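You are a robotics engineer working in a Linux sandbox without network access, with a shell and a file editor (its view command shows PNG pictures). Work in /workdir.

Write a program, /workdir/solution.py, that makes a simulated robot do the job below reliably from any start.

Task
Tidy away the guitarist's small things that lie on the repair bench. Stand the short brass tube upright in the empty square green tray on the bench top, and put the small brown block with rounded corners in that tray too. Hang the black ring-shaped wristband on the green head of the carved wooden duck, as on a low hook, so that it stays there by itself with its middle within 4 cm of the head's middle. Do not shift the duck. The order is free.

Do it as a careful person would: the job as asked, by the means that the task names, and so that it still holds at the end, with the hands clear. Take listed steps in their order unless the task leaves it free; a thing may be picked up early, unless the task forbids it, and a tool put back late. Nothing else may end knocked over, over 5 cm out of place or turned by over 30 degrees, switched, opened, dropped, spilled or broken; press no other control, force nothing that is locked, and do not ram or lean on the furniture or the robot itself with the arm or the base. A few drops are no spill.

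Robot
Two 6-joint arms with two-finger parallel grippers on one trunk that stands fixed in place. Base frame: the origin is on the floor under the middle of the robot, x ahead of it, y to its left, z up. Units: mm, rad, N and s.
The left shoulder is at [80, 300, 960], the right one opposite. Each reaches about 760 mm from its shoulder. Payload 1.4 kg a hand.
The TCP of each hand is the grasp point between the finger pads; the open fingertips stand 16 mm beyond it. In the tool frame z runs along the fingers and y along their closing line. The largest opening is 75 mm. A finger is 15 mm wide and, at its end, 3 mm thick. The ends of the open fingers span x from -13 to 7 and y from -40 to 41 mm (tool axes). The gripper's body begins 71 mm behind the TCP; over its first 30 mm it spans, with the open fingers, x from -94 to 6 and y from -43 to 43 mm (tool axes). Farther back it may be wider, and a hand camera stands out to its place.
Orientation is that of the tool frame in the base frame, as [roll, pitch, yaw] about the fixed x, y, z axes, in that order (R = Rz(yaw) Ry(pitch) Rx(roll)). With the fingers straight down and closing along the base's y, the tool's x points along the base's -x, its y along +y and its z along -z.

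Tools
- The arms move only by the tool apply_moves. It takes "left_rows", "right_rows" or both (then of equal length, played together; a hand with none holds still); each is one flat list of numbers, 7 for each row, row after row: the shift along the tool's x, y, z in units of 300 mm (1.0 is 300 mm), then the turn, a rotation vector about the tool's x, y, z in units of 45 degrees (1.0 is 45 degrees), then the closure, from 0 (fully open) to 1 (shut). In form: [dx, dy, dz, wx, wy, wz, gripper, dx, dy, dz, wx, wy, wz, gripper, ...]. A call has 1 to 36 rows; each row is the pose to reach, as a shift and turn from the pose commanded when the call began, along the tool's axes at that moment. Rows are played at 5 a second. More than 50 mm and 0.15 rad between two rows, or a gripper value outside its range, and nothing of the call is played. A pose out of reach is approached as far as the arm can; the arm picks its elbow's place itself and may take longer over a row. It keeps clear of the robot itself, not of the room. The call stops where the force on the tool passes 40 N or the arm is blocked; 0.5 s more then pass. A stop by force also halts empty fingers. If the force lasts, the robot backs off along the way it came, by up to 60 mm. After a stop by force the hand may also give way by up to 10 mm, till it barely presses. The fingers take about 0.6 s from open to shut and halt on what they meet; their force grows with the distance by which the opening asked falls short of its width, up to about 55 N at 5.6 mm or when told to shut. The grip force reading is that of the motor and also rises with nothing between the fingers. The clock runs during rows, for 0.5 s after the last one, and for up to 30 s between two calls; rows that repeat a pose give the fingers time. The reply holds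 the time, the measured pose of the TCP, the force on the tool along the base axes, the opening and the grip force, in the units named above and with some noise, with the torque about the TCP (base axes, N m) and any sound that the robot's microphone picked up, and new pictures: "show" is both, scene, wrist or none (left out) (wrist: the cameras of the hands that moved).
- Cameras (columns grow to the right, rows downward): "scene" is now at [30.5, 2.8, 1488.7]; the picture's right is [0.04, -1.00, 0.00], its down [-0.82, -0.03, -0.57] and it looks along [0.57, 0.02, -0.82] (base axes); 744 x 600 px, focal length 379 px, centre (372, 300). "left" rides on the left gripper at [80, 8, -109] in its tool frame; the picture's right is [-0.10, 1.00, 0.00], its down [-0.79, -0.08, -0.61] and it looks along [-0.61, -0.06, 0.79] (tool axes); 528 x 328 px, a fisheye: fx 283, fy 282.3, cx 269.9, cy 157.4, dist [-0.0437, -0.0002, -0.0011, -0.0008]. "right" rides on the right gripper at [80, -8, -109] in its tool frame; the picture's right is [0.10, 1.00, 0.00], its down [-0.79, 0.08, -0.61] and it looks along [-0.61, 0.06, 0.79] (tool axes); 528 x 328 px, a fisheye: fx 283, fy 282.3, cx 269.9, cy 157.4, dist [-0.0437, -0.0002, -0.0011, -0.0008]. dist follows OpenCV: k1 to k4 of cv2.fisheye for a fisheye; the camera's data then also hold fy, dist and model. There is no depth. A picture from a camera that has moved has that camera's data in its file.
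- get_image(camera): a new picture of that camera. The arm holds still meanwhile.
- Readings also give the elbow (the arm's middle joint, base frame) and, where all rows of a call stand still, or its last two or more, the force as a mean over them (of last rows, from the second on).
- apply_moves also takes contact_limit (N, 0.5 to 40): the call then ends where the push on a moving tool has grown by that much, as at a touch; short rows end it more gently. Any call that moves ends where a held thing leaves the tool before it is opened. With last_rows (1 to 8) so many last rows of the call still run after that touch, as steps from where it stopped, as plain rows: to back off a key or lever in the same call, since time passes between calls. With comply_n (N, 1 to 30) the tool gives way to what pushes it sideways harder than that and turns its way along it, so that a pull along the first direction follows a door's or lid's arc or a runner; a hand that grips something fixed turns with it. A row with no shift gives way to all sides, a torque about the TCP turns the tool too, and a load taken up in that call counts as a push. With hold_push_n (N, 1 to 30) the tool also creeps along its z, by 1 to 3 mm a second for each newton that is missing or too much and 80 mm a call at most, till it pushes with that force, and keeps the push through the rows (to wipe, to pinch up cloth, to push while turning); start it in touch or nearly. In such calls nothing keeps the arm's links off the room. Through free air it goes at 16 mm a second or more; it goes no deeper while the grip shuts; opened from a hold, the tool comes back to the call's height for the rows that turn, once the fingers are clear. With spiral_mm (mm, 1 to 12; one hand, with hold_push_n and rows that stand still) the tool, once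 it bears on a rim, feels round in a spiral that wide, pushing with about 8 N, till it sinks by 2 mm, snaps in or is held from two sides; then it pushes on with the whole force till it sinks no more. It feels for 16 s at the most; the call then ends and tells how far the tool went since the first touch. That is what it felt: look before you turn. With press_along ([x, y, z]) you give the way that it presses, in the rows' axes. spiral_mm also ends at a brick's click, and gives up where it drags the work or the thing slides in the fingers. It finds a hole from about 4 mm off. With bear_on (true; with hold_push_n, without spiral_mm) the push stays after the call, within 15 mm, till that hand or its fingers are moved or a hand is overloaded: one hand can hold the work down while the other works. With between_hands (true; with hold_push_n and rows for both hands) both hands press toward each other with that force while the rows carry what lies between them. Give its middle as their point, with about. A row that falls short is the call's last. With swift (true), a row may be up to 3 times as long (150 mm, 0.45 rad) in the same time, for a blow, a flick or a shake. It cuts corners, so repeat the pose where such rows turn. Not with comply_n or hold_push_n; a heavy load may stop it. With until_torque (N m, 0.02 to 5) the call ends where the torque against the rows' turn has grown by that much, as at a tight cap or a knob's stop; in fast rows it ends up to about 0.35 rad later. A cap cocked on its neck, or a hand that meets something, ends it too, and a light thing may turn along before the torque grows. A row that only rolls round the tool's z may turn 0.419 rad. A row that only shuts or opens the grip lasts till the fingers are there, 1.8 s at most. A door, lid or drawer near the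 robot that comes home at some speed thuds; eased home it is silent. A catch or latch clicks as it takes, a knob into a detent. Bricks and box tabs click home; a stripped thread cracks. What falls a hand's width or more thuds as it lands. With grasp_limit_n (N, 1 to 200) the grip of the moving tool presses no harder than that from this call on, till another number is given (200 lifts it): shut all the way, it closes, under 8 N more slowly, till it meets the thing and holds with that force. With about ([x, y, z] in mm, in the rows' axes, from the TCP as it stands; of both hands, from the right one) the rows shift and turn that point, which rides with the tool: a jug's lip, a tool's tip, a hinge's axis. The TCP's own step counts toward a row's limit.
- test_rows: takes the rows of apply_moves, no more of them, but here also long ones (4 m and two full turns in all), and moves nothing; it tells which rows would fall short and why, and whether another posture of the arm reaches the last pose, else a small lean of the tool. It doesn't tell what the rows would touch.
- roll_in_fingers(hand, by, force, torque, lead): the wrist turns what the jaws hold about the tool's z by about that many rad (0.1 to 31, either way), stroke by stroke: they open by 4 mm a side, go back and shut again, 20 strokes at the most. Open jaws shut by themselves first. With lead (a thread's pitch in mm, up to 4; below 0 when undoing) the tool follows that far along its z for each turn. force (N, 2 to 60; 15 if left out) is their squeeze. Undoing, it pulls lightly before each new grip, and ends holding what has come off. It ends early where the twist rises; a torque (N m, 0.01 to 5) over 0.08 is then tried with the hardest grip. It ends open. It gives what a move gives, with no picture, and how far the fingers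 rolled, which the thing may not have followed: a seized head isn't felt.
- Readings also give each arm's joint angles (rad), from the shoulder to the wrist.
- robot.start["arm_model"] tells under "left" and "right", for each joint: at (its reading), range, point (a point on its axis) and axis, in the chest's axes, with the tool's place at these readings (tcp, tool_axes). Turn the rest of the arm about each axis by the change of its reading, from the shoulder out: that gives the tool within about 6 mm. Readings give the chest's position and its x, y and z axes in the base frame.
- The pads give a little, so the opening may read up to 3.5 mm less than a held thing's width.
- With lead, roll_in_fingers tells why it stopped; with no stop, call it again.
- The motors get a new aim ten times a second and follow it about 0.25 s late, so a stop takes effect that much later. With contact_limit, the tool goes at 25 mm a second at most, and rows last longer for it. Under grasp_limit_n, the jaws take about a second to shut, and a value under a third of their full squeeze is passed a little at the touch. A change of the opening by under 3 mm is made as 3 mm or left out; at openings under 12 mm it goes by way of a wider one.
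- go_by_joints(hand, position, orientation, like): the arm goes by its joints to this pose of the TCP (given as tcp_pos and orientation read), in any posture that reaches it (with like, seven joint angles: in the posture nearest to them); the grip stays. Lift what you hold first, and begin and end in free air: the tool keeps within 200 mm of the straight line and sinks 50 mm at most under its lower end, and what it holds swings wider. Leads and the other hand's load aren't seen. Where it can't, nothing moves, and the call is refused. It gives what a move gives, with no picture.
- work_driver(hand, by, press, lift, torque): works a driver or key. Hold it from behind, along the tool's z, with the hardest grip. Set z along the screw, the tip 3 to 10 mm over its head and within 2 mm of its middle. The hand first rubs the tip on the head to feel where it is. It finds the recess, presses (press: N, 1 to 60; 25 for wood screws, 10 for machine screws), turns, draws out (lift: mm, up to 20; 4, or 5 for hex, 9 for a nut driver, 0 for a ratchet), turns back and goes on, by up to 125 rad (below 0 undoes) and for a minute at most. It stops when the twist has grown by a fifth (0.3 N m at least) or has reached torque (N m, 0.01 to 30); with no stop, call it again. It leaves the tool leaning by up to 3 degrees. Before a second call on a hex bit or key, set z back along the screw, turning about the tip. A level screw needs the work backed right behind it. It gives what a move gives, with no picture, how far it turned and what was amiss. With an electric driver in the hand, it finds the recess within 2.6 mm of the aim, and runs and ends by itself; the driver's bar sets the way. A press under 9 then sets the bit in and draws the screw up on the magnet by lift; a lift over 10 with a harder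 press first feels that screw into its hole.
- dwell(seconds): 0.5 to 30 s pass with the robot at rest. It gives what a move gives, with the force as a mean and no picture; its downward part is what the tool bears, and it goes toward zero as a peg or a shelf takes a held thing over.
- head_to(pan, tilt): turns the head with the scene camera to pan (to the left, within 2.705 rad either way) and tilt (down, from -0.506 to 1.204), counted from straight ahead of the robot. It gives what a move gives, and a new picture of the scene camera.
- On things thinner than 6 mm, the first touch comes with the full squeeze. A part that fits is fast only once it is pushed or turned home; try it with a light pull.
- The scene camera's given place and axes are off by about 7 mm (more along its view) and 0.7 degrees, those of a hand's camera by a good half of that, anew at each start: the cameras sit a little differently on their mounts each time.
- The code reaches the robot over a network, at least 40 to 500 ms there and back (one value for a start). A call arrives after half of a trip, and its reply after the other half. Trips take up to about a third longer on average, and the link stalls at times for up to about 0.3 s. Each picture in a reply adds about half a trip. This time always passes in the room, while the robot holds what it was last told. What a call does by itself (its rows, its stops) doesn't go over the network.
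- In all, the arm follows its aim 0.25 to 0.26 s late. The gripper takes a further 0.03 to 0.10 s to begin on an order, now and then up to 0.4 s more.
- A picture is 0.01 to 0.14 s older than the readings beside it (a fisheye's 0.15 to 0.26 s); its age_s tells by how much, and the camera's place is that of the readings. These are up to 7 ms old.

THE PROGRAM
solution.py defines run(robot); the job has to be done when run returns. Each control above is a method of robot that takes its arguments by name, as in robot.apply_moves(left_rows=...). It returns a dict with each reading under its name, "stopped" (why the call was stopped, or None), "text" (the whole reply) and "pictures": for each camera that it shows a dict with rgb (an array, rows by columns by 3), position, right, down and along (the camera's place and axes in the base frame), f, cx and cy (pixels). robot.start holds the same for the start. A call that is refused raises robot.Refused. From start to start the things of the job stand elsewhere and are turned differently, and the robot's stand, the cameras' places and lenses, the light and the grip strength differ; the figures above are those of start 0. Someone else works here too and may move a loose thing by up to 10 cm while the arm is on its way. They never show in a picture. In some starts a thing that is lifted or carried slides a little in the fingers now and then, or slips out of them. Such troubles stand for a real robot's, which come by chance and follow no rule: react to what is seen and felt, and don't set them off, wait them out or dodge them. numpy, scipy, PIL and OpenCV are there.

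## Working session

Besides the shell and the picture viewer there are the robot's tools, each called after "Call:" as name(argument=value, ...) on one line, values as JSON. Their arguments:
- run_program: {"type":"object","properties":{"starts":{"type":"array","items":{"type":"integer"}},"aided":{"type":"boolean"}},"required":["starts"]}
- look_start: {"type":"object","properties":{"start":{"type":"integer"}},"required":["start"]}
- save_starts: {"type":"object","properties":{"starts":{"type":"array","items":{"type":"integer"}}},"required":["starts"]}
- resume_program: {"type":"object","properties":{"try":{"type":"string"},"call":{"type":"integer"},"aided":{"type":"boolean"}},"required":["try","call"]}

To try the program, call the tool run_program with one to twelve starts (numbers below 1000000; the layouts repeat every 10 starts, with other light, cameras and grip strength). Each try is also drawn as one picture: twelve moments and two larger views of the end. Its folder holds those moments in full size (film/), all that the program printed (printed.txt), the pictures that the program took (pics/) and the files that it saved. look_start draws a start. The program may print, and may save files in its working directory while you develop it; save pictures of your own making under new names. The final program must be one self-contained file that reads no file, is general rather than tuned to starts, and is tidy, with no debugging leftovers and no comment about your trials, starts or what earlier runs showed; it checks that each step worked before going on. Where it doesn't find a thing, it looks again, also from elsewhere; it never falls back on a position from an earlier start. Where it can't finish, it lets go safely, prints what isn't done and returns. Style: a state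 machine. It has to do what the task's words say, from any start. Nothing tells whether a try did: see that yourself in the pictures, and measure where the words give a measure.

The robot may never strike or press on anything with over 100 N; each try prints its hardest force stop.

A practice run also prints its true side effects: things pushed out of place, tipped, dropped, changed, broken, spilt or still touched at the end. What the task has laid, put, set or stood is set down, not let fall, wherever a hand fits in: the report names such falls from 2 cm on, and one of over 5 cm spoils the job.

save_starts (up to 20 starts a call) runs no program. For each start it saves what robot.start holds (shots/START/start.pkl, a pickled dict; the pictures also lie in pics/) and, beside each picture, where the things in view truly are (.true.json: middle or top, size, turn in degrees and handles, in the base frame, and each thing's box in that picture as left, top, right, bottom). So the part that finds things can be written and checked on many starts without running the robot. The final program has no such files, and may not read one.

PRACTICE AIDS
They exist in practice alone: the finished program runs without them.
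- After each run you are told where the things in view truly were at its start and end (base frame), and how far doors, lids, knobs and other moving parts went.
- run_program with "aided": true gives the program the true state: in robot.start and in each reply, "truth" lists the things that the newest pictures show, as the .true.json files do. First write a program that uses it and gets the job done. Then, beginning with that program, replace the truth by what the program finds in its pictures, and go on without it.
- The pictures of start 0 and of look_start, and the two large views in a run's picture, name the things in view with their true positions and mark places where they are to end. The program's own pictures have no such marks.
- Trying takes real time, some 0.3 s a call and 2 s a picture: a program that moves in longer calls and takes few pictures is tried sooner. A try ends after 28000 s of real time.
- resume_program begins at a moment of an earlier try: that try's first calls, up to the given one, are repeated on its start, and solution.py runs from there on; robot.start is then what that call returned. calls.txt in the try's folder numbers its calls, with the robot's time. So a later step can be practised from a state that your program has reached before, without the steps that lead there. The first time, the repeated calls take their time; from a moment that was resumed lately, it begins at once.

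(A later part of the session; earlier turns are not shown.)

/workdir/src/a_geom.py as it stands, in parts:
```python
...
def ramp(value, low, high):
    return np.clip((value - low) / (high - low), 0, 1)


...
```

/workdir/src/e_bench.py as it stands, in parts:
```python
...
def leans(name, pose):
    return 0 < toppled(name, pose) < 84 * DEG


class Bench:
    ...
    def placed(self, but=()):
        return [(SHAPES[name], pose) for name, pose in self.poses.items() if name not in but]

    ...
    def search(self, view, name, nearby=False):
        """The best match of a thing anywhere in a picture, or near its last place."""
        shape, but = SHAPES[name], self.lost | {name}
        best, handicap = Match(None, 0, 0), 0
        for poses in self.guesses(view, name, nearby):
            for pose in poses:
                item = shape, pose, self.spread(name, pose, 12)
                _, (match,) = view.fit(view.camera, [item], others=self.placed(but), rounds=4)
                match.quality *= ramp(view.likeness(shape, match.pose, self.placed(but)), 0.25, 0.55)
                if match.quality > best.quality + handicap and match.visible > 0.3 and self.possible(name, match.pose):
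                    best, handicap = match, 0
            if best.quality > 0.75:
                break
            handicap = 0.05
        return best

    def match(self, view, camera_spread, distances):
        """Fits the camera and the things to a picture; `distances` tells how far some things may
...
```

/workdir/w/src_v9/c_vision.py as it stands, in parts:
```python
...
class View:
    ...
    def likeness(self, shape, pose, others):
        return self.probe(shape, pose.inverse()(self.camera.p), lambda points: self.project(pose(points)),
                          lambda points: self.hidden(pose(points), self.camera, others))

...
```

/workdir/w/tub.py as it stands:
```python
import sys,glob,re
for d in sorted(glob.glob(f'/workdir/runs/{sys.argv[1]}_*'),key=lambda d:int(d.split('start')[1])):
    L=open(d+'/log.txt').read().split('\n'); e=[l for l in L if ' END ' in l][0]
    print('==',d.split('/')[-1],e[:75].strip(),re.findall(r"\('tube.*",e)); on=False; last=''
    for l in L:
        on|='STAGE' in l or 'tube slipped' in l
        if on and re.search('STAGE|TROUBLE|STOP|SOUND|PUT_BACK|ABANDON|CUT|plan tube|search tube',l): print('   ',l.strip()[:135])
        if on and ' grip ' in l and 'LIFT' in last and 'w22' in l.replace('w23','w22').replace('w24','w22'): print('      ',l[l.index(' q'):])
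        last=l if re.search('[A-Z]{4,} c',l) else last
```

```bash
cd /workdir; cat w/log.py; cat w/p8.py; cat w/dev.py; cat w/force.py; cat w/ev8.py
```

```text
# development logging wrapper
import pickle,time,traceback
np.set_printoptions(precision=1,suppress=True,linewidth=200)
LIMIT=globals().get('LIMIT',700)
LOG=open('log.txt','w'); CALLS=open('moves.txt','w'); SNAP=[]; LAST={'t':0,'truth':[],'n':0}
def say(*a): print(f"{LAST['t']:5.0f}",*a,file=LOG,flush=True)
class Spy:
    def __init__(s,r): s._r=r; s.start=r.start; s.Refused=r.Refused; s.n=0
    def __getattr__(s,k):
        f=getattr(s._r,k)
        def g(**kw):
            rep=f(**kw); s.n+=1; LAST['t']=rep.get('time_s',0); LAST['n']=s.n; LAST['rep']=rep
            if rep.get('pictures'): LAST['truth']=rep.get('truth',[])
            if rep.get('stopped'): say('STOP',f'c{s.n}',rep['stopped'])
            for side in ('left','right'):
                if side+'_rows' in kw:
                    r=np.reshape(kw[side+'_rows'],(-1,7)); R=Rotation.from_euler('xyz',rep[side+'_orientation']).as_matrix()
                    print(s.n,f"{LAST['t']:.0f}",side[0],len(r),'cmd',R@r[-1,:3]*300,'at',rep[side+'_tcp_pos'],'F',rep[side+'_ft_force'],'w',rep[side+'_grip_width'],file=CALLS,flush=True)
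            for l in rep['text'].split('\n'):
                if 'sound' in l or 'heard' in l: say('SOUND',f'c{s.n}',l)
            return rep
        return g
def flat(p): return None if p is None else (p.p.copy(),p.R.copy())
def tru(n):
    for t in LAST['truth']:
        if NAMES.get(t['name'])==n and 'centre' in t: return t
_vi=View.__init__; _match=Bench.match; _mg=Job.measure_grip; _search=Bench.search; DEPTH=[0]
def vi(s,picture,camera): _vi(s,picture,camera); s.pic=picture
def match(s,*a):
    r=_match(s,*a); LAST['m']=r[1]; LAST['cam']=r[0]
    for n,m in r[1].items():
        if m.visible>.5 and m.quality<GONE: say(f'    gone {n} {m.quality:.2f}/{m.visible:.1f}')
    return r
def search(s,view,name,nearby):
    m=_search(s,view,name,nearby); (m.pose or not nearby) and say(f'    search {name} {m.quality:.2f}/{m.visible:.1f}','' if m.pose is None else f'{m.pose.p} up{m.pose.R[2]}'); return m
def spy(name):
    f=getattr(Bench,name)
    def g(s,view,spread,wanted):
        if DEPTH[0]: return f(s,view,spread,wanted)
        j=LAST['job']; a=LAST.get('arm',j.arm); c0=view.camera; t0=time.process_time(); scene=view.fisheye is None
        SNAP.append(dict(kind=name,pic=view.pic,camera=flat(c0),spread=spread,wanted=list(wanted),poses={n:flat(p) for n,p in s.poses.items()},lost=set(s.lost),opening=a.opening,mount=flat(a.mount),tool=flat(a.tool),held=a.held,grip=flat(a.grip),truth=LAST['truth'],call=LAST['n'],
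            screens=[(so.normals,so.offsets,flat(p)) for so,p in view.screens] if scene else []))
        DEPTH[0]=1
        try: r=f(s,view,spread,wanted)
        finally: DEPTH[0]=0
        T=truth(LAST['truth']); c1=LAST['cam']; SNAP[-1].update(after={n:flat(p) for n,p in s.poses.items()},camera_after=flat(c1))
        w=[n for n in wanted if n in s.poses][:1] if len(wanted)==1 else []
        say(f"  {'watch' if name=='check' else 'scene' if scene else 'look'}#{len(SNAP)-1} c{LAST['n']}",'' if scene else f'd{c1.p-c0.p} {length(turn_vector(c1.R@c0.R.T))/DEG:.1f}',
            ' '.join(f"{n}:{m.quality:.2f}/{m.visible:.1f}" for n,m in LAST['m'].items() if m.visible>.15),'LOST '+','.join(s.lost) if s.lost else '',
            *[f'{n}@{s.poses[n].p}'+(f' e{s.poses[n].p-T[n].p}' if n in T else '') for n in w],f'{time.process_time()-t0:.1f}s'); return r
    setattr(Bench,name,g)
for _n in ('check','track','explore'): spy(_n)
def mg(s,view):
    arm=s.arm; g=arm.grip; _mg(s,view); sc=view.screens; view.screens=sc[:3]
    m=view.trace(SHAPES[arm.held],arm.grip,arm.mount,[(e,arm.tool.inverse()@p) for e,p in s.bench.placed()],2)[1]; W=arm.tool@arm.grip; t=tru(arm.held); view.screens=sc
    say('    grip',arm.grip.p,'SAME' if g is arm.grip else f'd{arm.grip.p-g.p} {turn_vector(arm.grip.R@g.R.T)/DEG}',f'q{m.quality:.2f}/{m.visible:.1f} w{arm.opening} at',W.p,f'tilt{np.arccos(min(1,abs(W.R[2,2])))/DEG:.0f}',(t['centre'],t['tilt']) if t else '')
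_ov=Job.overlook
def ov(s,arm,swing):
    LAST['arm']=arm
    try: r=_ov(s,arm,swing)
    finally: del LAST['arm']
    say('  overlook',arm.side,swing,r,'flaws',arm.flaws[:6]/DEG,arm.flaws[6:9],'mount',arm.mount and arm.mount.p); return r
View.__init__=vi; Bench.match=match; Bench.search=search; Job.measure_grip=mg; Job.overlook=ov
def wrap(name):
    f=getattr(Job,name)
    def g(s):
        if LAST['t']>LIMIT: say('CUT'); return None
        t0=time.process_time(); say(name.upper(),f"c{LAST.get('n')}")
        try: r=f(s)
        except Exception as e: say('  TROUBLE',repr(e)); raise
        p=s.plan
        if name in('choose','carry') and p and r and r.__name__!='survey':
            t=p.stations[-1]; say(f'  plan {s.name} {s.arm.side} {p.anchor} risk {p.risk:.2f} open {p.opening:.0f} at',t.p,f'lean {np.arctan2(t.R[:,2]@ahead(t),-t.R[2,2])/DEG:.0f} head {np.arctan2(*ahead(t)[1::-1])/DEG:.0f} {time.process_time()-t0:.1f}s', 'err' if name=='carry' else '', s.arm.tool.p-t.p if name=='carry' else '')
        return r
    g.__name__=name; setattr(Job,name,g)
for _n in ('survey','choose','approach','grasp','lift','put_back','carry','release','recover','abandon'): wrap(_n)
def run(robot):
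    job=Job(Spy(robot)); LAST['job']=job
    try: job.run()
    except Exception: say(traceback.format_exc()); raise
    finally:
        say('END',f'effort {job.effort}',{n:bool(job.bench.done(n)) for n in DESTINATION},[(n,tru(n)['centre'],tru(n)['tilt']) for n in SHAPES if tru(n)]); pickle.dump(SNAP,open('snap.pkl','wb'))
# offline: share of random poses with any pick, by slew
exec(open('w/dev.py').read())
from multiprocessing import Pool
class R: pass
r=R(); r.start=pickle.load(open('shots/1/start.pkl','rb'))
H=Planner.holds
def one(a):
    case,seed=a; rng=np.random.default_rng(seed)
    job=Job(r); b=job.bench; b.lost=set(); b.front=422
    b.poses={'tray':Pose([620,-220,875]),'duck':Pose([514,200,965.3]),'block':Pose([640,-219,868],yawed(rng.uniform(0,3)))}
    name='block' if case=='block' else 'tube'
    if name=='block': del b.poses['block']
    while 1:
        xy=rng.uniform([570,-270],[670,-170]) if case=='tray' else rng.uniform([440,-200],[690,60]) if case=='bench' else rng.uniform([440,-200],[690,170])
        p=np.r_[xy,0]; g=b.ground(p)
        if (g>BENCH)!=(case=='tray'): continue
        pose=Pose(p+(g+(15 if name=='block' else 12.5))*UP,yawed(rng.uniform(-3.14,3.14))@turn([0,0 if name=='block' else np.pi/2,0]))
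        if b.clearance(pose(SHAPES[name].corners))>0: break
    b.poses[name]=pose; out=[]
    for slews in ([0],[-20,20],[-35,35]):
        def holds(s,arm,n):
            for k,h,pt,w in H(s,arm,n):
                for sl in slews:
                    if sl==0 or w<55: yield (k,sl),h+sl*DEG,pt,w
        Planner.holds=holds
        out.append(any(job.planner.picks(arm,name) for arm in job.arms))
        if out[-1]: return len(out)-1,pose.p[:2]
    return 3,pose.p[:2]
with Pool(2) as p:
    for case in ('bench','tray','block'):
        res=p.map(one,[(case,s) for s in range(70)],1); k=np.array([x[0] for x in res])
        print(case,'straight/20/35/none',np.bincount(k,minlength=4),[tuple(x[1].astype(int).tolist()) for x in res if x[0]==3][:8],flush=True)
import pickle,json,sys,time,glob
for _f in sorted(glob.glob('/workdir/src/[a-z]_*.py'))+['/workdir/w/fitlib.py']: exec(compile(open(_f).read(),_f,'exec'))
np.set_printoptions(precision=1,suppress=True,linewidth=170)
def rpy(o): return Rotation.from_euler('xyz',o).as_matrix()
# forced slips (dev): FORCE = {name: path length in mm from the grasp}
_play=Arm.play; FS={'way':0,'done':set()}; _rng=np.random.default_rng(int(time.time()))
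FORCE={n:_rng.uniform(*r) for n,r in FORCE.items()}
def play(s,aims,**o):
    if not s.held: FS['way']=0
    elif s.held in FORCE and s.held not in FS['done']:
        ways=FS['way']+np.cumsum(length(np.diff([s.aim.p]+[a.p for a in aims],axis=0))); FS['way']=ways[-1]
        if ways[-1]>FORCE[s.held]:
            FS['done'].add(s.held); k=int(np.argmax(ways>FORCE[s.held]))+1
            _play(s,aims[:k]); say('FORCED DROP',s.held,s.tool(s.grip.p))
            s.robot.apply_moves(**{s.side+'_rows':[0,0,0,0,0,0,1-(s.opening+10)/75]*4}); s.robot.apply_moves(**{s.side+'_rows':[0,0,0,0,0,0,1]*8})
            aims=[s.aim]
    return _play(s,aims,**o)
Arm.play=play
# best false match of a thing (its true place is excluded) in the explore views: ev8.py name RUNPREFIX...
exec(open('/workdir/w/snap.py').read().split("if __name__")[0])
from multiprocessing import Pool
name=sys.argv[1]; jobs=[]
def solid(n,o):
    s=Solid.__new__(Solid); s.normals,s.offsets=n,o; return s
for d in sorted(sum([glob.glob(f'runs/{a}*') for a in sys.argv[2:]],[])):
    seen=set()
    for i,s in enumerate(load(d)):
        key=s['pic'].get('dist') is None
        if s['kind']=='explore' and name in s['after'] and key not in seen and not s['held']: seen.add(key); jobs.append((d,i,s))
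def one(k):
    d,i,s=jobs[k]; v=mkview(s,True); v.screens+=[(solid(n,o),P(p)) for n,o,p in s['screens']]
    b=Bench(); b.poses={n:P(p) for n,p in s['after'].items()}; b.lost=set(); b.front=int(b.poses['tray'].p[0]-200)
    good=b.search(v,name); e=99 if good.pose is None else length(good.pose.p-b.poses[name].p)
    b.poses['decoy']=b.poses.pop(name); SHAPES['decoy']=Shape([],[],[SHAPES[name].corners*1.3])
    m=b.search(v,name); del SHAPES['decoy']
    return m.quality,f"{d[-2:]}#{i} {m.quality:.2f} {m.pose.p.round() if m.pose else ''} {m.pose.R[2].round() if m.pose else ''}",good.quality*(e<8)
with Pool(2) as pool: R=pool.map(one,range(len(jobs)),1)
print(len(R),'true',np.sort([r[2] for r in R])[:5]*100,'false',[r[1] for r in sorted(R)[::-1][:4]])
```

```bash
cd /workdir; python3 - <<'E'
p='src/e_bench.py'; s=open(p).read()
old='''        """The best match of a thing anywhere in a picture, or near its last place."""
'''
new='''        """The best match of a thing anywhere in a picture, or near its last place. A leaning
        pose is free to fit almost anything, so it counts for less."""
'''
assert old in s; s=s.replace(old,new)
old='''                match.quality *= ramp(view.likeness(shape, match.pose, self.placed(but)), 0.25, 0.55)
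'''
new=old+'''                match.quality *= 0.77 if leans(name, match.pose) else 1
'''
assert old in s; s=s.replace(old,new)
open(p,'w').write(s)
E
cat src/[a-z]_*.py > w/solution_v10.py; awk 'length>120' w/solution_v10.py; wc w/solution_v10.py; python3 -m pyflakes w/solution_v10.py 2>&1 | head; python3 w/tub.py 040 | head -90
```

```text
 1395  8199 69901 w/solution_v10.py
python3.13: No module named pyflakes
== 040_start40 309 END effort 44 {'block': True, 'tube': True, 'band': True} [('tray', [ ["('tube', [601.0, -291.0, 884.0], 0)]"]
    124 STAGE wall [ 521.1 -253.8  881. ] top [0.6 0.2 0.8] h17
    132 STAGED ([516.0, -244.0, 862.0], 90)
    142     search tube 0.64/1.0 [ 511.9 -248.   862.5] up[-1.  0.  0.]
    197   plan tube right tube risk 0.11 open 55 at [ 500.7 -254.3  870.7] lean 28 head 35 8.1s
        q0.61/0.6 w22.8 at [ 508.9 -249.4  889.9] tilt89 ([512.0, -243.0, 888.0], 91)
    245   plan tube right None risk 0.80 open 39 at [ 465.9 -344.6  868.8] lean 28 head 86 0.8s err [ 0.1  0.5 -2.7]
    250   plan tube right tube risk 0.41 open 55 at [ 467.9 -315.   870.5] lean -32 head 86 1.9s
    261     search tube 0.81/1.0 [ 467.  -329.3  862.5] up[-1.  0.  0.]
        q0.75/0.6 w22.8 at [ 464.4 -328.6  891.9] tilt90 ([468.0, -323.0, 890.0], 90)
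    296   plan tube right tray risk 0.56 open 43 at [ 588.2 -298.6  896.5] lean 58 head 0 0.9s err [ 1.8 -0.  -0.5]
== 040_start41 206 END effort 32 {'tube': False, 'block': True, 'band': True} [('tray', ["('tube', [660.0, 20.0, 862.0], 90)]"]
    70 STAGE block [610.7 -24.4 880.9] top [-0.4  0.5  0.7] h131
    78 STAGED ([660.0, 20.0, 862.0], 90)
    90     search tube 0.74/1.0 [667.8  14.1 862.5] up[-1.  0.  0.]
== 040_start42 244 END effort 34 {'block': True, 'tube': False, 'band': True} [('tray', ["('tube', [627.0, -222.0, 866.0], 90)]"]
    130 STAGE inside [ 632.7 -244.5  885.9] top [-0.2  0.6  0.7] h112
    137 STAGED ([627.0, -222.0, 866.0], 90)
    149     search tube 0.42/0.6 [ 654.6 -229.8  865.5] up[-1.  0.  0.]
    158     search tube 0.40/0.7 [ 655.6 -228.8  865.5] up[-1.  0.  0.]
    162     search tube 0.52/0.6 [ 597.6 -215.8  884.7] up[-0.5 -0.1  0.8]
    162   plan tube right tube risk 0.60 open 39 at [ 600.3 -217.5  894.7] lean 32 head -39 2.5s
    175     search tube 0.25/0.8 [ 635.  -234.7  885.2] up[-0.6 -0.3  0.8]
    179     search tube 0.67/1.0 [ 631.6 -226.8  865.5] up[-1.  0.  0.]
    244     search tube 0.45/0.9 [ 610.1 -219.3  884.5] up[-0.7  0.2  0.7]
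== 040_start43 281 END effort 42 {'block': True, 'tube': True, 'band': True} [('tray', [ ["('tube', [655.0, -123.0, 884.0], 0)]"]
    124 STAGE wall [ 551.9 -274.9  880.5] top [0.1 0.5 0.9] h76
    132 STAGED ([510.0, -258.0, 862.0], 90)
    142     search tube 0.70/1.0 [ 507.8 -270.5  862.5] up[-1.  0.  0.]
    142   plan tube right tube risk 0.37 open 55 at [ 503.2 -255.8  870.2] lean -36 head 107 2.0s
    156   plan tube right tube risk 0.39 open 55 at [ 497.9 -257.2  870.2] lean -36 head 116 1.9s
    163     search tube 0.85/1.0 [ 507.9 -270.   862.5] up[-1.  0.  0.]
    163   plan tube right tube risk 0.37 open 55 at [ 503.8 -254.9  870.2] lean -36 head 105 1.9s
        q0.80/0.6 w22.7 at [ 506.3 -271.   887.7] tilt89 ([509.0, -257.0, 885.0], 89)
    207   plan tube right tray risk 0.46 open 33 at [ 651.  -146.6  898.6] lean 53 head 45 1.1s err [0.2 2.8 1.6]
== 040_start47 188 END effort 26 {'block': True, 'tube': True, 'band': True} [('tray', [ ["('tube', [537.0, -197.0, 884.0], 0)]"]
    102 STAGE none wall 244
    118   plan tube right tray risk 0.27 open 33 at [ 542.9 -195.7  892.5] lean 24 head -3 0.9s err [-0.9  0.9 -0. ]
== 040_start48 291 END effort 39 {'block': False, 'tube': False, 'band': True} [('tray', ["('tube', [617.0, -132.0, 866.0], 90)]"]
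    116 STAGE inside [ 640.6 -143.   883.2] top [-0.6  0.3  0.7] h153
    124 STAGED ([617.0, -132.0, 866.0], 90)
    137     search tube 0.61/0.6 [ 596.  -133.7  884.7] up[-0.6 -0.1  0.8]
    183   TROUBLE Trouble('the band slipped out of the fingers')
    192     search tube 0.58/0.6 [ 597.4 -137.4  884.8] up[-0.5 -0.   0.8]
    201     search tube 0.57/0.4 [ 601.2 -140.1  884.7] up[-0.6 -0.1  0.8]
    209     search tube 0.58/0.6 [ 601.6 -142.8  884.7] up[-0.5  0.1  0.8]
    238     search tube 0.00/0.0
    252     search tube 0.38/0.6 [ 624.2 -151.2  865.5] up[-1.  0.  0.]
    266     search tube 0.00/1.0 [679.  41. 880.] up[0. 0. 1.]
    282     search tube 0.46/0.6 [ 635.1 -151.3  865.5] up[-1.  0.  0.]
```

```bash
cd /workdir; time python3 w/ev8.py tube 039 034
```

```text
32 true [76.5 77.7 78.6 79.2 79.9] false ['72#0 0.52 [722. -38. 862.] [-1.  0.  0.]', '43#1 0.48 [738. -22. 862.] [-1.  0.  0.]', '40#0 0.36 [717. -78. 862.] [-1.  0.  0.]', '66#1 0.28 [500. -88. 883.] [-1. -0.  1.]']
real	0m59.477s
user	1m53.948s
sys	0m0.818s
```

```bash
cd /workdir; cp w/solution_v10.py solution.py; rm -rf w/src_v10; cp -r src w/src_v10; python3 -c "import ast;ast.parse(open('solution.py').read())"
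```

```text
(no output)
```

Call:
run_program(starts=[95,96,97,98,99,100,101,102,103,104,105,106])

```text
start 95: the program ran to its end; ended at 235 s after 105 calls; force stops 0; side effects: none; picture: runs/041_start95/film.png
truly, at the start (base frame, mm): brass slide middle [459.0, -4.0, 880.0], turned 153.0 degrees; green tested tray top [570.0, -220.0, 853.0], turned 0.0 degrees; felt waxing block middle [426.0, -170.0, 865.0], turned -98.0 degrees; wristband middle [530.0, 10.0, 857.0], turned 0.0 degrees; carved duck middle [513.0, 200.0, 918.0], turned 0.0 degrees; green tested tray middle [570.0, -220.0, 875.0], turned 0.0 degrees; red instrument lead plug middle [660.0, 348.0, 857.0], turned 0.0 degrees; fuzz pedal foot button middle [698.0, -300.0, 897.0], slid to -0.0 (shut 0.0, open 3.0); red instrument lead far plug middle [700.0, 338.0, 857.0], turned 0.0 degrees; rechargeable battery middle [684.0, -186.0, 859.0], turned 99.0 degrees; red instrument lead middle [680.0, 174.0, 854.0]; rechargeable battery middle [684.0, -138.0, 859.0], turned 94.0 degrees; blue instrument lead plug middle [735.0, 348.0, 857.0], turned 0.0 degrees; fuzz pedal middle [740.0, -300.0, 870.0], turned -90.0 degrees; guitar lead far plug middle [505.0, 628.0, 857.0], turned -1.0 degrees; nine volt battery middle [684.0, -90.0, 859.0], turned 89.0 degrees
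truly, at the end (base frame, mm): brass slide middle [538.0, -240.0, 884.0], turned 120.0 degrees; green tested tray top [570.0, -217.0, 853.0], turned 0.0 degrees; felt waxing block middle [589.0, -218.0, 869.0], turned -173.0 degrees; wristband middle [462.0, 200.0, 953.0], turned 13.0 degrees; carved duck middle [513.0, 200.0, 918.0], turned -1.0 degrees; guitar lead far plug middle [505.0, 628.0, 857.0], turned -1.0 degrees; green tested tray middle [570.0, -217.0, 875.0], turned 0.0 degrees; red instrument lead plug middle [660.0, 348.0, 857.0], turned 0.0 degrees; fuzz pedal foot button middle [698.0, -300.0, 897.0], slid to -0.0 (shut 0.0, open 3.0); red instrument lead far plug middle [700.0, 338.0, 857.0], turned 0.0 degrees
truly, parts that move: fuzz pedal foot button slides from 0 (shut) to 3 (open) mm: -0 at the start, -0 to -0 on the way, -0 at the end; fuzz pedal fuzz knob turns from 0 (shut) to 270 (open) degrees: 135 at the start, 135 to 135 on the way, 135 at the end; fuzz pedal level knob turns from 0 (shut) to 270 (open) degrees: 135 at the start, 135 to 135 on the way, 135 at the end; battery tester test button slides from 0 (shut) to 3 (open) mm: -0 at the start, -0 to -0 on the way, -0 at the end
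approach: the block is not where it was
Done.

start 96: the program ran to its end; ended at 195 s after 102 calls; force stops 0; side effects: none; picture: runs/041_start96/film.png
truly, at the start (base frame, mm): brass slide middle [547.0, -71.0, 880.0], turned -101.0 degrees; green tested tray top [620.0, -220.0, 853.0], turned 0.0 degrees; felt waxing block middle [476.0, -33.0, 865.0], turned -37.0 degrees; wristband middle [580.0, 10.0, 857.0], turned 0.0 degrees; carved duck middle [563.0, 200.0, 918.0], turned 0.0 degrees; green tested tray middle [620.0, -220.0, 875.0], turned 0.0 degrees; red instrument lead plug middle [710.0, 348.0, 857.0], turned 0.0 degrees; fuzz pedal foot button middle [748.0, -300.0, 897.0], slid to -0.0 (shut 0.0, open 3.0); red instrument lead far plug middle [750.0, 338.0, 857.0], turned 0.0 degrees; rechargeable battery middle [734.0, -186.0, 859.0], turned 99.0 degrees; red instrument lead middle [730.0, 174.0, 854.0]; guitar lead far plug middle [555.0, 628.0, 857.0], turned -1.0 degrees; rechargeable battery middle [734.0, -138.0, 859.0], turned 94.0 degrees; blue instrument lead plug middle [785.0, 348.0, 857.0], turned 0.0 degrees; fuzz pedal middle [790.0, -300.0, 870.0], turned -90.0 degrees; nine volt battery middle [734.0, -90.0, 859.0], turned 89.0 degrees
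truly, at the end (base frame, mm): brass slide middle [601.0, -242.0, 884.0], turned -136.0 degrees; green tested tray top [620.0, -219.0, 853.0], turned 0.0 degrees; felt waxing block middle [633.0, -202.0, 869.0], turned -53.0 degrees; wristband middle [513.0, 203.0, 954.0], turned 19.0 degrees; carved duck middle [564.0, 200.0, 918.0], turned 0.0 degrees; guitar lead far plug middle [555.0, 628.0, 857.0], turned -1.0 degrees; green tested tray middle [620.0, -219.0, 875.0], turned 0.0 degrees
truly, parts that move: fuzz pedal foot button slides from 0 (shut) to 3 (open) mm: -0 at the start, -0 to -0 on the way, -0 at the end; battery tester test button slides from 0 (shut) to 3 (open) mm: -0 at the start, -0 to -0 on the way, -0 at the end; fuzz pedal fuzz knob turns from 0 (shut) to 270 (open) degrees: 135 at the start, 135 to 135 on the way, 135 at the end; fuzz pedal level knob turns from 0 (shut) to 270 (open) degrees: 135 at the start, 135 to 135 on the way, 135 at the end
Done.

start 97: the program ran to its end; ended at 220 s after 112 calls; force stops 0; side effects: none; picture: runs/041_start97/film.png
truly, at the start (base frame, mm): brass slide middle [453.0, -25.0, 880.0], turned 147.0 degrees; green tested tray top [570.0, -220.0, 853.0], turned 0.0 degrees; felt waxing block middle [419.0, -160.0, 865.0], turned -20.0 degrees; wristband middle [530.0, 10.0, 857.0], turned 0.0 degrees; carved duck middle [513.0, 200.0, 918.0], turned 0.0 degrees; green tested tray middle [570.0, -220.0, 875.0], turned 0.0 degrees; red instrument lead plug middle [660.0, 348.0, 857.0], turned 0.0 degrees; fuzz pedal foot button middle [698.0, -300.0, 897.0], slid to -0.0 (shut 0.0, open 3.0); red instrument lead far plug middle [700.0, 338.0, 857.0], turned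 0.0 degrees; red instrument lead middle [680.0, 174.0, 854.0]; rechargeable battery middle [684.0, -186.0, 859.0], turned 99.0 degrees; rechargeable battery middle [684.0, -138.0, 859.0], turned 94.0 degrees; blue instrument lead plug middle [735.0, 348.0, 857.0], turned 0.0 degrees; fuzz pedal middle [740.0, -300.0, 870.0], turned -90.0 degrees; guitar lead far plug middle [505.0, 628.0, 857.0], turned -1.0 degrees; nine volt battery middle [684.0, -90.0, 859.0], turned 89.0 degrees
truly, at the end (base frame, mm): brass slide middle [536.0, -219.0, 884.0], turned 120.0 degrees; felt waxing block middle [589.0, -203.0, 869.0], turned 41.0 degrees; wristband middle [463.0, 199.0, 953.0], turned 17.0 degrees; carved duck middle [513.0, 200.0, 918.0], turned 0.0 degrees; guitar lead far plug middle [505.0, 628.0, 857.0], turned -1.0 degrees; green tested tray middle [570.0, -220.0, 875.0], turned 0.0 degrees; red instrument lead plug middle [660.0, 348.0, 857.0], turned 0.0 degrees; fuzz pedal foot button middle [698.0, -300.0, 897.0], slid to -0.0 (shut 0.0, open 3.0); red instrument lead far plug middle [700.0, 338.0, 857.0], turned 0.0 degrees
truly, parts that move: fuzz pedal foot button slides from 0 (shut) to 3 (open) mm: -0 at the start, -0 to -0 on the way, -0 at the end; fuzz pedal fuzz knob turns from 0 (shut) to 270 (open) degrees: 135 at the start, 135 to 135 on the way, 135 at the end; fuzz pedal level knob turns from 0 (shut) to 270 (open) degrees: 135 at the start, 135 to 135 on the way, 135 at the end; battery tester test button slides from 0 (shut) to 3 (open) mm: -0 at the start, -0 to -0 on the way, -0 at the end
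approach: the block is not where it was
Done.

start 98: the program ran to its end; ended at 220 s after 111 calls; force stops 0; side effects: none; picture: runs/041_start98/film.png
truly, at the start (base frame, mm): brass slide middle [514.0, 6.0, 880.0], turned 28.0 degrees; green tested tray top [620.0, -170.0, 853.0], turned 0.0 degrees; felt waxing block middle [483.0, 84.0, 865.0], turned 7.0 degrees; wristband middle [580.0, 60.0, 857.0], turned 0.0 degrees; carved duck middle [563.0, 250.0, 918.0], turned 0.0 degrees; green tested tray middle [620.0, -170.0, 875.0], turned 0.0 degrees; fuzz pedal foot button middle [748.0, -250.0, 897.0], slid to -0.0 (shut 0.0, open 3.0); rechargeable battery middle [734.0, -136.0, 859.0], turned 99.0 degrees; fuzz pedal middle [790.0, -250.0, 870.0], turned -90.0 degrees; rechargeable battery middle [734.0, -88.0, 859.0], turned 94.0 degrees; fuzz pedal level knob middle [802.0, -276.0, 899.0], turned to 135.0 degrees (shut 0.0, open 270.0); fuzz pedal fuzz knob middle [802.0, -224.0, 899.0], turned to 135.0 degrees (shut 0.0, open 270.0); red instrument lead plug middle [710.0, 398.0, 857.0], turned 0.0 degrees; nine volt battery middle [734.0, -40.0, 859.0], turned 89.0 degrees; red instrument lead middle [730.0, 224.0, 854.0]; label roll middle [760.0, -540.0, 868.0], turned 0.0 degrees
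truly, at the end (base frame, mm): brass slide middle [590.0, -147.0, 884.0], turned -19.0 degrees; green tested tray top [620.0, -170.0, 853.0], turned 0.0 degrees; felt waxing block middle [642.0, -170.0, 869.0], turned -3.0 degrees; wristband middle [512.0, 248.0, 953.0], turned 15.0 degrees; carved duck middle [563.0, 250.0, 918.0], turned 0.0 degrees; guitar lead far plug middle [555.0, 678.0, 857.0], turned -1.0 degrees; green tested tray middle [620.0, -170.0, 875.0], turned 0.0 degrees; red instrument lead plug middle [710.0, 398.0, 857.0], turned 0.0 degrees
truly, parts that move: fuzz pedal foot button slides from 0 (shut) to 3 (open) mm: -0 at the start, -0 to -0 on the way, -0 at the end; fuzz pedal level knob turns from 0 (shut) to 270 (open) degrees: 135 at the start, 135 to 135 on the way, 135 at the end; fuzz pedal fuzz knob turns from 0 (shut) to 270 (open) degrees: 135 at the start, 135 to 135 on the way, 135 at the end; battery tester test button slides from 0 (shut) to 3 (open) mm: -0 at the start, -0 to -0 on the way, -0 at the end
Done.

start 99: the program ran to its end; ended at 189 s after 102 calls; force stops 0; side effects: none; picture: runs/041_start99/film.png
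truly, at the start (base frame, mm): brass slide middle [516.0, -40.0, 880.0], turned 178.0 degrees; green tested tray top [620.0, -220.0, 853.0], turned 0.0 degrees; felt waxing block middle [458.0, -152.0, 865.0], turned 175.0 degrees; wristband middle [580.0, 10.0, 857.0], turned 0.0 degrees; carved duck middle [563.0, 200.0, 918.0], turned 0.0 degrees; green tested tray middle [620.0, -220.0, 875.0], turned 0.0 degrees; red instrument lead plug middle [710.0, 348.0, 857.0], turned 0.0 degrees; fuzz pedal foot button middle [748.0, -300.0, 897.0], slid to -0.0 (shut 0.0, open 3.0); rechargeable battery middle [734.0, -186.0, 859.0], turned 99.0 degrees; red instrument lead far plug middle [750.0, 338.0, 857.0], turned 0.0 degrees; red instrument lead middle [730.0, 174.0, 854.0]; guitar lead far plug middle [555.0, 628.0, 857.0], turned -1.0 degrees; rechargeable battery middle [734.0, -138.0, 859.0], turned 94.0 degrees; blue instrument lead plug middle [785.0, 348.0, 857.0], turned 0.0 degrees; fuzz pedal middle [790.0, -300.0, 870.0], turned -90.0 degrees; nine volt battery middle [734.0, -90.0, 859.0], turned 89.0 degrees
truly, at the end (base frame, mm): brass slide middle [601.0, -238.0, 884.0], turned 139.0 degrees; green tested tray top [618.0, -217.0, 853.0], turned 0.0 degrees; felt waxing block middle [634.0, -197.0, 869.0], turned -140.0 degrees; wristband middle [512.0, 204.0, 953.0], turned 15.0 degrees; carved duck middle [563.0, 200.0, 918.0], turned 0.0 degrees; guitar lead far plug middle [555.0, 628.0, 857.0], turned -1.0 degrees; green tested tray middle [618.0, -217.0, 875.0], turned 0.0 degrees; red instrument lead plug middle [710.0, 348.0, 857.0], turned 0.0 degrees
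truly, parts that move: fuzz pedal foot button slides from 0 (shut) to 3 (open) mm: -0 at the start, -0 to -0 on the way, -0 at the end; fuzz pedal fuzz knob turns from 0 (shut) to 270 (open) degrees: 135 at the start, 135 to 135 on the way, 135 at the end; fuzz pedal level knob turns from 0 (shut) to 270 (open) degrees: 135 at the start, 135 to 135 on the way, 135 at the end; battery tester test button slides from 0 (shut) to 3 (open) mm: -0 at the start, -0 to -0 on the way, -0 at the end
Done.

start 100: the program ran to its end; ended at 316 s after 150 calls; force stops 0; side effects: none; picture: runs/041_start100/film.png
truly, at the start (base frame, mm): brass slide middle [654.0, -57.0, 880.0], turned -162.0 degrees; green tested tray top [620.0, -270.0, 853.0], turned 0.0 degrees; felt waxing block middle [452.0, -204.0, 865.0], turned 136.0 degrees; wristband middle [580.0, -40.0, 857.0], turned 0.0 degrees; carved duck middle [563.0, 150.0, 918.0], turned 0.0 degrees; green tested tray middle [620.0, -270.0, 875.0], turned 0.0 degrees; red instrument lead plug middle [710.0, 298.0, 857.0], turned 0.0 degrees; guitar lead far plug middle [555.0, 578.0, 857.0], turned -1.0 degrees; rechargeable battery middle [734.0, -236.0, 859.0], turned 99.0 degrees; fuzz pedal foot button middle [748.0, -350.0, 897.0], slid to -0.0 (shut 0.0, open 3.0); rechargeable battery middle [734.0, -188.0, 859.0], turned 94.0 degrees; red instrument lead far plug middle [750.0, 288.0, 857.0], turned 0.0 degrees; nine volt battery middle [734.0, -140.0, 859.0], turned 89.0 degrees; red instrument lead middle [730.0, 124.0, 854.0]; blue instrument lead plug middle [785.0, 298.0, 857.0], turned 0.0 degrees; nine volt battery middle [734.0, -93.0, 859.0], turned 84.0 degrees
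truly, at the end (base frame, mm): brass slide middle [597.0, -269.0, 884.0], turned 161.0 degrees; green tested tray top [620.0, -270.0, 853.0], turned 0.0 degrees; felt waxing block middle [642.0, -269.0, 869.0], turned -178.0 degrees; wristband middle [512.0, 154.0, 953.0], turned 14.0 degrees; carved duck middle [564.0, 150.0, 918.0], turned 0.0 degrees; guitar lead far plug middle [555.0, 578.0, 857.0], turned -1.0 degrees; green tested tray middle [620.0, -270.0, 875.0], turned 0.0 degrees
truly, parts that move: fuzz pedal foot button slides from 0 (shut) to 3 (open) mm: -0 at the start, -0 to -0 on the way, -0 at the end; fuzz pedal fuzz knob turns from 0 (shut) to 270 (open) degrees: 135 at the start, 135 to 135 on the way, 135 at the end; fuzz pedal level knob turns from 0 (shut) to 270 (open) degrees: 135 at the start, 135 to 135 on the way, 135 at the end; battery tester test button slides from 0 (shut) to 3 (open) mm: -0 at the start, -0 to -0 on the way, -0 at the end
carry: the tube slipped out of the fingers
Done.

start 101: the program ran to its end; ended at 235 s after 134 calls; force stops 0; side effects: none; picture: runs/041_start101/film.png
truly, at the start (base frame, mm): brass slide middle [516.0, -38.0, 880.0], turned -106.0 degrees; green tested tray top [620.0, -220.0, 853.0], turned 0.0 degrees; felt waxing block middle [625.0, -93.0, 865.0], turned -22.0 degrees; wristband middle [580.0, 10.0, 857.0], turned 0.0 degrees; carved duck middle [563.0, 200.0, 918.0], turned 0.0 degrees; green tested tray middle [620.0, -220.0, 875.0], turned 0.0 degrees; red instrument lead plug middle [710.0, 348.0, 857.0], turned 0.0 degrees; fuzz pedal foot button middle [748.0, -300.0, 897.0], slid to -0.0 (shut 0.0, open 3.0); rechargeable battery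 middle [734.0, -186.0, 859.0], turned 99.0 degrees; red instrument lead far plug middle [750.0, 338.0, 857.0], turned 0.0 degrees; red instrument lead middle [730.0, 174.0, 854.0]; guitar lead far plug middle [555.0, 628.0, 857.0], turned -1.0 degrees; rechargeable battery middle [734.0, -138.0, 859.0], turned 94.0 degrees; fuzz pedal middle [790.0, -300.0, 870.0], turned -90.0 degrees; blue instrument lead plug middle [785.0, 348.0, 857.0], turned 0.0 degrees; nine volt battery middle [734.0, -90.0, 859.0], turned 89.0 degrees
truly, at the end (base frame, mm): brass slide middle [657.0, -198.0, 884.0], turned -159.0 degrees; green tested tray top [620.0, -220.0, 853.0], turned 0.0 degrees; felt waxing block middle [622.0, -219.0, 869.0], turned 10.0 degrees; wristband middle [512.0, 203.0, 953.0], turned 7.0 degrees; carved duck middle [564.0, 200.0, 918.0], turned 0.0 degrees; guitar lead far plug middle [555.0, 628.0, 857.0], turned -1.0 degrees; green tested tray middle [620.0, -220.0, 875.0], turned 0.0 degrees
truly, parts that move: fuzz pedal foot button slides from 0 (shut) to 3 (open) mm: -0 at the start, -0 to -0 on the way, -0 at the end; battery tester test button slides from 0 (shut) to 3 (open) mm: -0 at the start, -0 to -0 on the way, -0 at the end; fuzz pedal fuzz knob turns from 0 (shut) to 270 (open) degrees: 135 at the start, 135 to 135 on the way, 135 at the end; fuzz pedal level knob turns from 0 (shut) to 270 (open) degrees: 135 at the start, 135 to 135 on the way, 135 at the end
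lift: the block slipped out of the fingers
Done.

start 102: the program ran to its end; ended at 256 s after 137 calls; force stops 0; side effects: none; picture: runs/041_start102/film.png
truly, at the start (base frame, mm): brass slide middle [654.0, -26.0, 880.0], turned -165.0 degrees; green tested tray top [620.0, -220.0, 853.0], turned 0.0 degrees; felt waxing block middle [444.0, -71.0, 865.0], turned 57.0 degrees; wristband middle [580.0, 10.0, 857.0], turned 0.0 degrees; carved duck middle [563.0, 200.0, 918.0], turned 0.0 degrees; green tested tray middle [620.0, -220.0, 875.0], turned 0.0 degrees; red instrument lead plug middle [710.0, 348.0, 857.0], turned 0.0 degrees; fuzz pedal foot button middle [748.0, -300.0, 897.0], slid to -0.0 (shut 0.0, open 3.0); red instrument lead far plug middle [750.0, 338.0, 857.0], turned 0.0 degrees; rechargeable battery middle [734.0, -186.0, 859.0], turned 99.0 degrees; red instrument lead middle [730.0, 174.0, 854.0]; guitar lead far plug middle [555.0, 628.0, 857.0], turned -1.0 degrees; rechargeable battery middle [734.0, -138.0, 859.0], turned 94.0 degrees; blue instrument lead plug middle [785.0, 348.0, 857.0], turned 0.0 degrees; fuzz pedal middle [790.0, -300.0, 870.0], turned -90.0 degrees; nine volt battery middle [734.0, -90.0, 859.0], turned 89.0 degrees
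truly, at the end (base frame, mm): brass slide middle [598.0, -244.0, 884.0], turned 147.0 degrees; green tested tray top [620.0, -220.0, 853.0], turned 0.0 degrees; felt waxing block middle [636.0, -201.0, 869.0], turned 40.0 degrees; wristband middle [512.0, 199.0, 953.0], turned 14.0 degrees; carved duck middle [563.0, 200.0, 918.0], turned 0.0 degrees; guitar lead far plug middle [555.0, 628.0, 857.0], turned -1.0 degrees; green tested tray middle [620.0, -220.0, 875.0], turned 0.0 degrees
truly, parts that move: fuzz pedal foot button slides from 0 (shut) to 3 (open) mm: -0 at the start, -0 to -0 on the way, -0 at the end; fuzz pedal fuzz knob turns from 0 (shut) to 270 (open) degrees: 135 at the start, 135 to 135 on the way, 135 at the end; battery tester test button slides from 0 (shut) to 3 (open) mm: -0 at the start, -0 to -0 on the way, -0 at the end; fuzz pedal level knob turns from 0 (shut) to 270 (open) degrees: 135 at the start, 135 to 135 on the way, 135 at the end
approach: the block is not where it was
Done.

start 103: the program ran to its end; ended at 209 s after 115 calls; force stops 0; side effects: none; picture: runs/041_start103/film.png
truly, at the start (base frame, mm): brass slide middle [645.0, -65.0, 880.0], turned -163.0 degrees; green tested tray top [620.0, -170.0, 853.0], turned 0.0 degrees; felt waxing block middle [447.0, -112.0, 865.0], turned -3.0 degrees; wristband middle [580.0, 60.0, 857.0], turned 0.0 degrees; carved duck middle [563.0, 250.0, 918.0], turned 0.0 degrees; green tested tray middle [620.0, -170.0, 875.0], turned 0.0 degrees; fuzz pedal foot button middle [748.0, -250.0, 897.0], slid to -0.0 (shut 0.0, open 3.0); rechargeable battery middle [734.0, -136.0, 859.0], turned 99.0 degrees; fuzz pedal middle [790.0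, -250.0, 870.0], turned -90.0 degrees; rechargeable battery middle [734.0, -88.0, 859.0], turned 94.0 degrees; fuzz pedal level knob middle [802.0, -276.0, 899.0], turned to 135.0 degrees (shut 0.0, open 270.0); fuzz pedal fuzz knob middle [802.0, -224.0, 899.0], turned to 135.0 degrees (shut 0.0, open 270.0); red instrument lead plug middle [710.0, 398.0, 857.0], turned 0.0 degrees; nine volt battery middle [734.0, -40.0, 859.0], turned 89.0 degrees; red instrument lead middle [730.0, 224.0, 854.0]; label roll middle [760.0, -540.0, 868.0], turned 0.0 degrees
truly, at the end (base frame, mm): brass slide middle [601.0, -148.0, 884.0], turned 173.0 degrees; green tested tray top [620.0, -170.0, 853.0], turned 0.0 degrees; felt waxing block middle [641.0, -170.0, 869.0], turned -2.0 degrees; wristband middle [512.0, 250.0, 953.0], turned 12.0 degrees; carved duck middle [563.0, 250.0, 918.0], turned -1.0 degrees; green tested tray middle [620.0, -170.0, 875.0], turned 0.0 degrees
truly, parts that move: fuzz pedal foot button slides from 0 (shut) to 3 (open) mm: -0 at the start, -0 to -0 on the way, -0 at the end; fuzz pedal level knob turns from 0 (shut) to 270 (open) degrees: 135 at the start, 135 to 135 on the way, 135 at the end; fuzz pedal fuzz knob turns from 0 (shut) to 270 (open) degrees: 135 at the start, 135 to 135 on the way, 135 at the end; battery tester test button slides from 0 (shut) to 3 (open) mm: -0 at the start, -0 to -0 on the way, -0 at the end
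Done.

start 104: the program ran to its end; ended at 189 s after 106 calls; force stops 0; side effects: none; picture: runs/041_start104/film.png
truly, at the start (base frame, mm): brass slide middle [572.0, -66.0, 880.0], turned -59.0 degrees; green tested tray top [620.0, -220.0, 853.0], turned 0.0 degrees; felt waxing block middle [454.0, -107.0, 865.0], turned -77.0 degrees; wristband middle [580.0, 10.0, 857.0], turned 0.0 degrees; carved duck middle [563.0, 200.0, 918.0], turned 0.0 degrees; green tested tray middle [620.0, -220.0, 875.0], turned 0.0 degrees; red instrument lead plug middle [710.0, 348.0, 857.0], turned 0.0 degrees; fuzz pedal foot button middle [748.0, -300.0, 897.0], slid to -0.0 (shut 0.0, open 3.0); rechargeable battery middle [734.0, -186.0, 859.0], turned 99.0 degrees; red instrument lead far plug middle [750.0, 338.0, 857.0], turned 0.0 degrees; red instrument lead middle [730.0, 174.0, 854.0]; guitar lead far plug middle [555.0, 628.0, 857.0], turned -1.0 degrees; rechargeable battery middle [734.0, -138.0, 859.0], turned 94.0 degrees; blue instrument lead plug middle [785.0, 348.0, 857.0], turned 0.0 degrees; fuzz pedal middle [790.0, -300.0, 870.0], turned -90.0 degrees; nine volt battery middle [734.0, -90.0, 859.0], turned 89.0 degrees
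truly, at the end (base frame, mm): brass slide middle [597.0, -220.0, 884.0], turned -106.0 degrees; green tested tray top [620.0, -220.0, 853.0], turned 0.0 degrees; felt waxing block middle [653.0, -220.0, 869.0], turned -96.0 degrees; wristband middle [512.0, 199.0, 953.0], turned 10.0 degrees; carved duck middle [563.0, 201.0, 918.0], turned -1.0 degrees; guitar lead far plug middle [555.0, 628.0, 857.0], turned -1.0 degrees; green tested tray middle [620.0, -220.0, 875.0], turned 0.0 degrees; red instrument lead plug middle [710.0, 348.0, 857.0], turned 0.0 degrees
truly, parts that move: fuzz pedal foot button slides from 0 (shut) to 3 (open) mm: -0 at the start, -0 to -0 on the way, -0 at the end; fuzz pedal fuzz knob turns from 0 (shut) to 270 (open) degrees: 135 at the start, 135 to 135 on the way, 135 at the end; battery tester test button slides from 0 (shut) to 3 (open) mm: -0 at the start, -0 to -0 on the way, -0 at the end; fuzz pedal level knob turns from 0 (shut) to 270 (open) degrees: 135 at the start, 135 to 135 on the way, 135 at the end
Done.

start 105: the program ran to its end; ended at 187 s after 99 calls; force stops 0; side effects: none; picture: runs/041_start105/film.png
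truly, at the start (base frame, mm): brass slide middle [459.0, -4.0, 880.0], turned 153.0 degrees; green tested tray top [570.0, -220.0, 853.0], turned 0.0 degrees; felt waxing block middle [426.0, -170.0, 865.0], turned -98.0 degrees; wristband middle [530.0, 10.0, 857.0], turned 0.0 degrees; carved duck middle [513.0, 200.0, 918.0], turned 0.0 degrees; green tested tray middle [570.0, -220.0, 875.0], turned 0.0 degrees; red instrument lead plug middle [660.0, 348.0, 857.0], turned 0.0 degrees; fuzz pedal foot button middle [698.0, -300.0, 897.0], slid to -0.0 (shut 0.0, open 3.0); red instrument lead far plug middle [700.0, 338.0, 857.0], turned 0.0 degrees; rechargeable battery middle [684.0, -186.0, 859.0], turned 99.0 degrees; red instrument lead middle [680.0, 174.0, 854.0]; rechargeable battery middle [684.0, -138.0, 859.0], turned 94.0 degrees; blue instrument lead plug middle [735.0, 348.0, 857.0], turned 0.0 degrees; fuzz pedal middle [740.0, -300.0, 870.0], turned -90.0 degrees; guitar lead far plug middle [505.0, 628.0, 857.0], turned -1.0 degrees; fuzz pedal level knob middle [752.0, -326.0, 899.0], turned to 135.0 degrees (shut 0.0, open 270.0)
truly, at the end (base frame, mm): brass slide middle [537.0, -243.0, 884.0], turned 118.0 degrees; green tested tray top [570.0, -220.0, 853.0], turned 0.0 degrees; felt waxing block middle [587.0, -221.0, 869.0], turned -172.0 degrees; wristband middle [462.0, 202.0, 953.0], turned 23.0 degrees; carved duck middle [513.0, 200.0, 918.0], turned -1.0 degrees; guitar lead far plug middle [505.0, 628.0, 857.0], turned -1.0 degrees; green tested tray middle [570.0, -220.0, 875.0], turned 0.0 degrees; red instrument lead plug middle [660.0, 348.0, 857.0], turned 0.0 degrees; fuzz pedal foot button middle [698.0, -300.0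, 897.0], slid to -0.0 (shut 0.0, open 3.0); red instrument lead far plug middle [700.0, 338.0, 857.0], turned 0.0 degrees
truly, parts that move: fuzz pedal foot button slides from 0 (shut) to 3 (open) mm: -0 at the start, -0 to -0 on the way, -0 at the end; fuzz pedal level knob turns from 0 (shut) to 270 (open) degrees: 135 at the start, 135 to 135 on the way, 135 at the end; fuzz pedal fuzz knob turns from 0 (shut) to 270 (open) degrees: 135 at the start, 135 to 135 on the way, 135 at the end; battery tester test button slides from 0 (shut) to 3 (open) mm: -0 at the start, -0 to -0 on the way, -0 at the end
Done.

start 106: the program ran to its end; ended at 183 s after 99 calls; force stops 0; side effects: none; picture: runs/041_start106/film.png
truly, at the start (base frame, mm): brass slide middle [547.0, -71.0, 880.0], turned -101.0 degrees; green tested tray top [620.0, -220.0, 853.0], turned 0.0 degrees; felt waxing block middle [476.0, -33.0, 865.0], turned -37.0 degrees; wristband middle [580.0, 10.0, 857.0], turned 0.0 degrees; carved duck middle [563.0, 200.0, 918.0], turned 0.0 degrees; green tested tray middle [620.0, -220.0, 875.0], turned 0.0 degrees; red instrument lead plug middle [710.0, 348.0, 857.0], turned 0.0 degrees; fuzz pedal foot button middle [748.0, -300.0, 897.0], slid to -0.0 (shut 0.0, open 3.0); red instrument lead far plug middle [750.0, 338.0, 857.0], turned 0.0 degrees; red instrument lead middle [730.0, 174.0, 854.0]; rechargeable battery middle [734.0, -186.0, 859.0], turned 99.0 degrees; guitar lead far plug middle [555.0, 628.0, 857.0], turned -1.0 degrees; rechargeable battery middle [734.0, -138.0, 859.0], turned 94.0 degrees; blue instrument lead plug middle [785.0, 348.0, 857.0], turned 0.0 degrees; fuzz pedal middle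 [790.0, -300.0, 870.0], turned -90.0 degrees; nine volt battery middle [734.0, -90.0, 859.0], turned 89.0 degrees
truly, at the end (base frame, mm): brass slide middle [597.0, -218.0, 884.0], turned -134.0 degrees; green tested tray top [620.0, -220.0, 853.0], turned 0.0 degrees; felt waxing block middle [648.0, -221.0, 869.0], turned -97.0 degrees; wristband middle [513.0, 204.0, 953.0], turned 17.0 degrees; carved duck middle [563.0, 200.0, 918.0], turned 0.0 degrees; guitar lead far plug middle [555.0, 628.0, 857.0], turned -1.0 degrees; green tested tray middle [620.0, -220.0, 875.0], turned 0.0 degrees
truly, parts that move: fuzz pedal foot button slides from 0 (shut) to 3 (open) mm: -0 at the start, -0 to -0 on the way, -0 at the end; battery tester test button slides from 0 (shut) to 3 (open) mm: -0 at the start, -0 to -0 on the way, -0 at the end; fuzz pedal fuzz knob turns from 0 (shut) to 270 (open) degrees: 135 at the start, 135 to 135 on the way, 135 at the end; fuzz pedal level knob turns from 0 (shut) to 270 (open) degrees: 135 at the start, 135 to 135 on the way, 135 at the end
Done.
```

```bash
cd /workdir; ls runs/041_start100 runs/041_start100/film; python3 - <<'E'
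from PIL import Image
im=Image.open('/workdir/runs/041_start100/film.png'); print(im.size)
E
```

```text
runs/041_start100:
calls.txt
film
film.png
pics
printed.txt
solution.py

runs/041_start100/film:
00_0s.png
01_35s.png
02_62s.png
03_89s.png
04_110s.png
05_148s.png
06_197s.png
07_230s.png
08_265s.png
09_276s.png
10_299s.png
11_316s.png
(1280, 1000)
```

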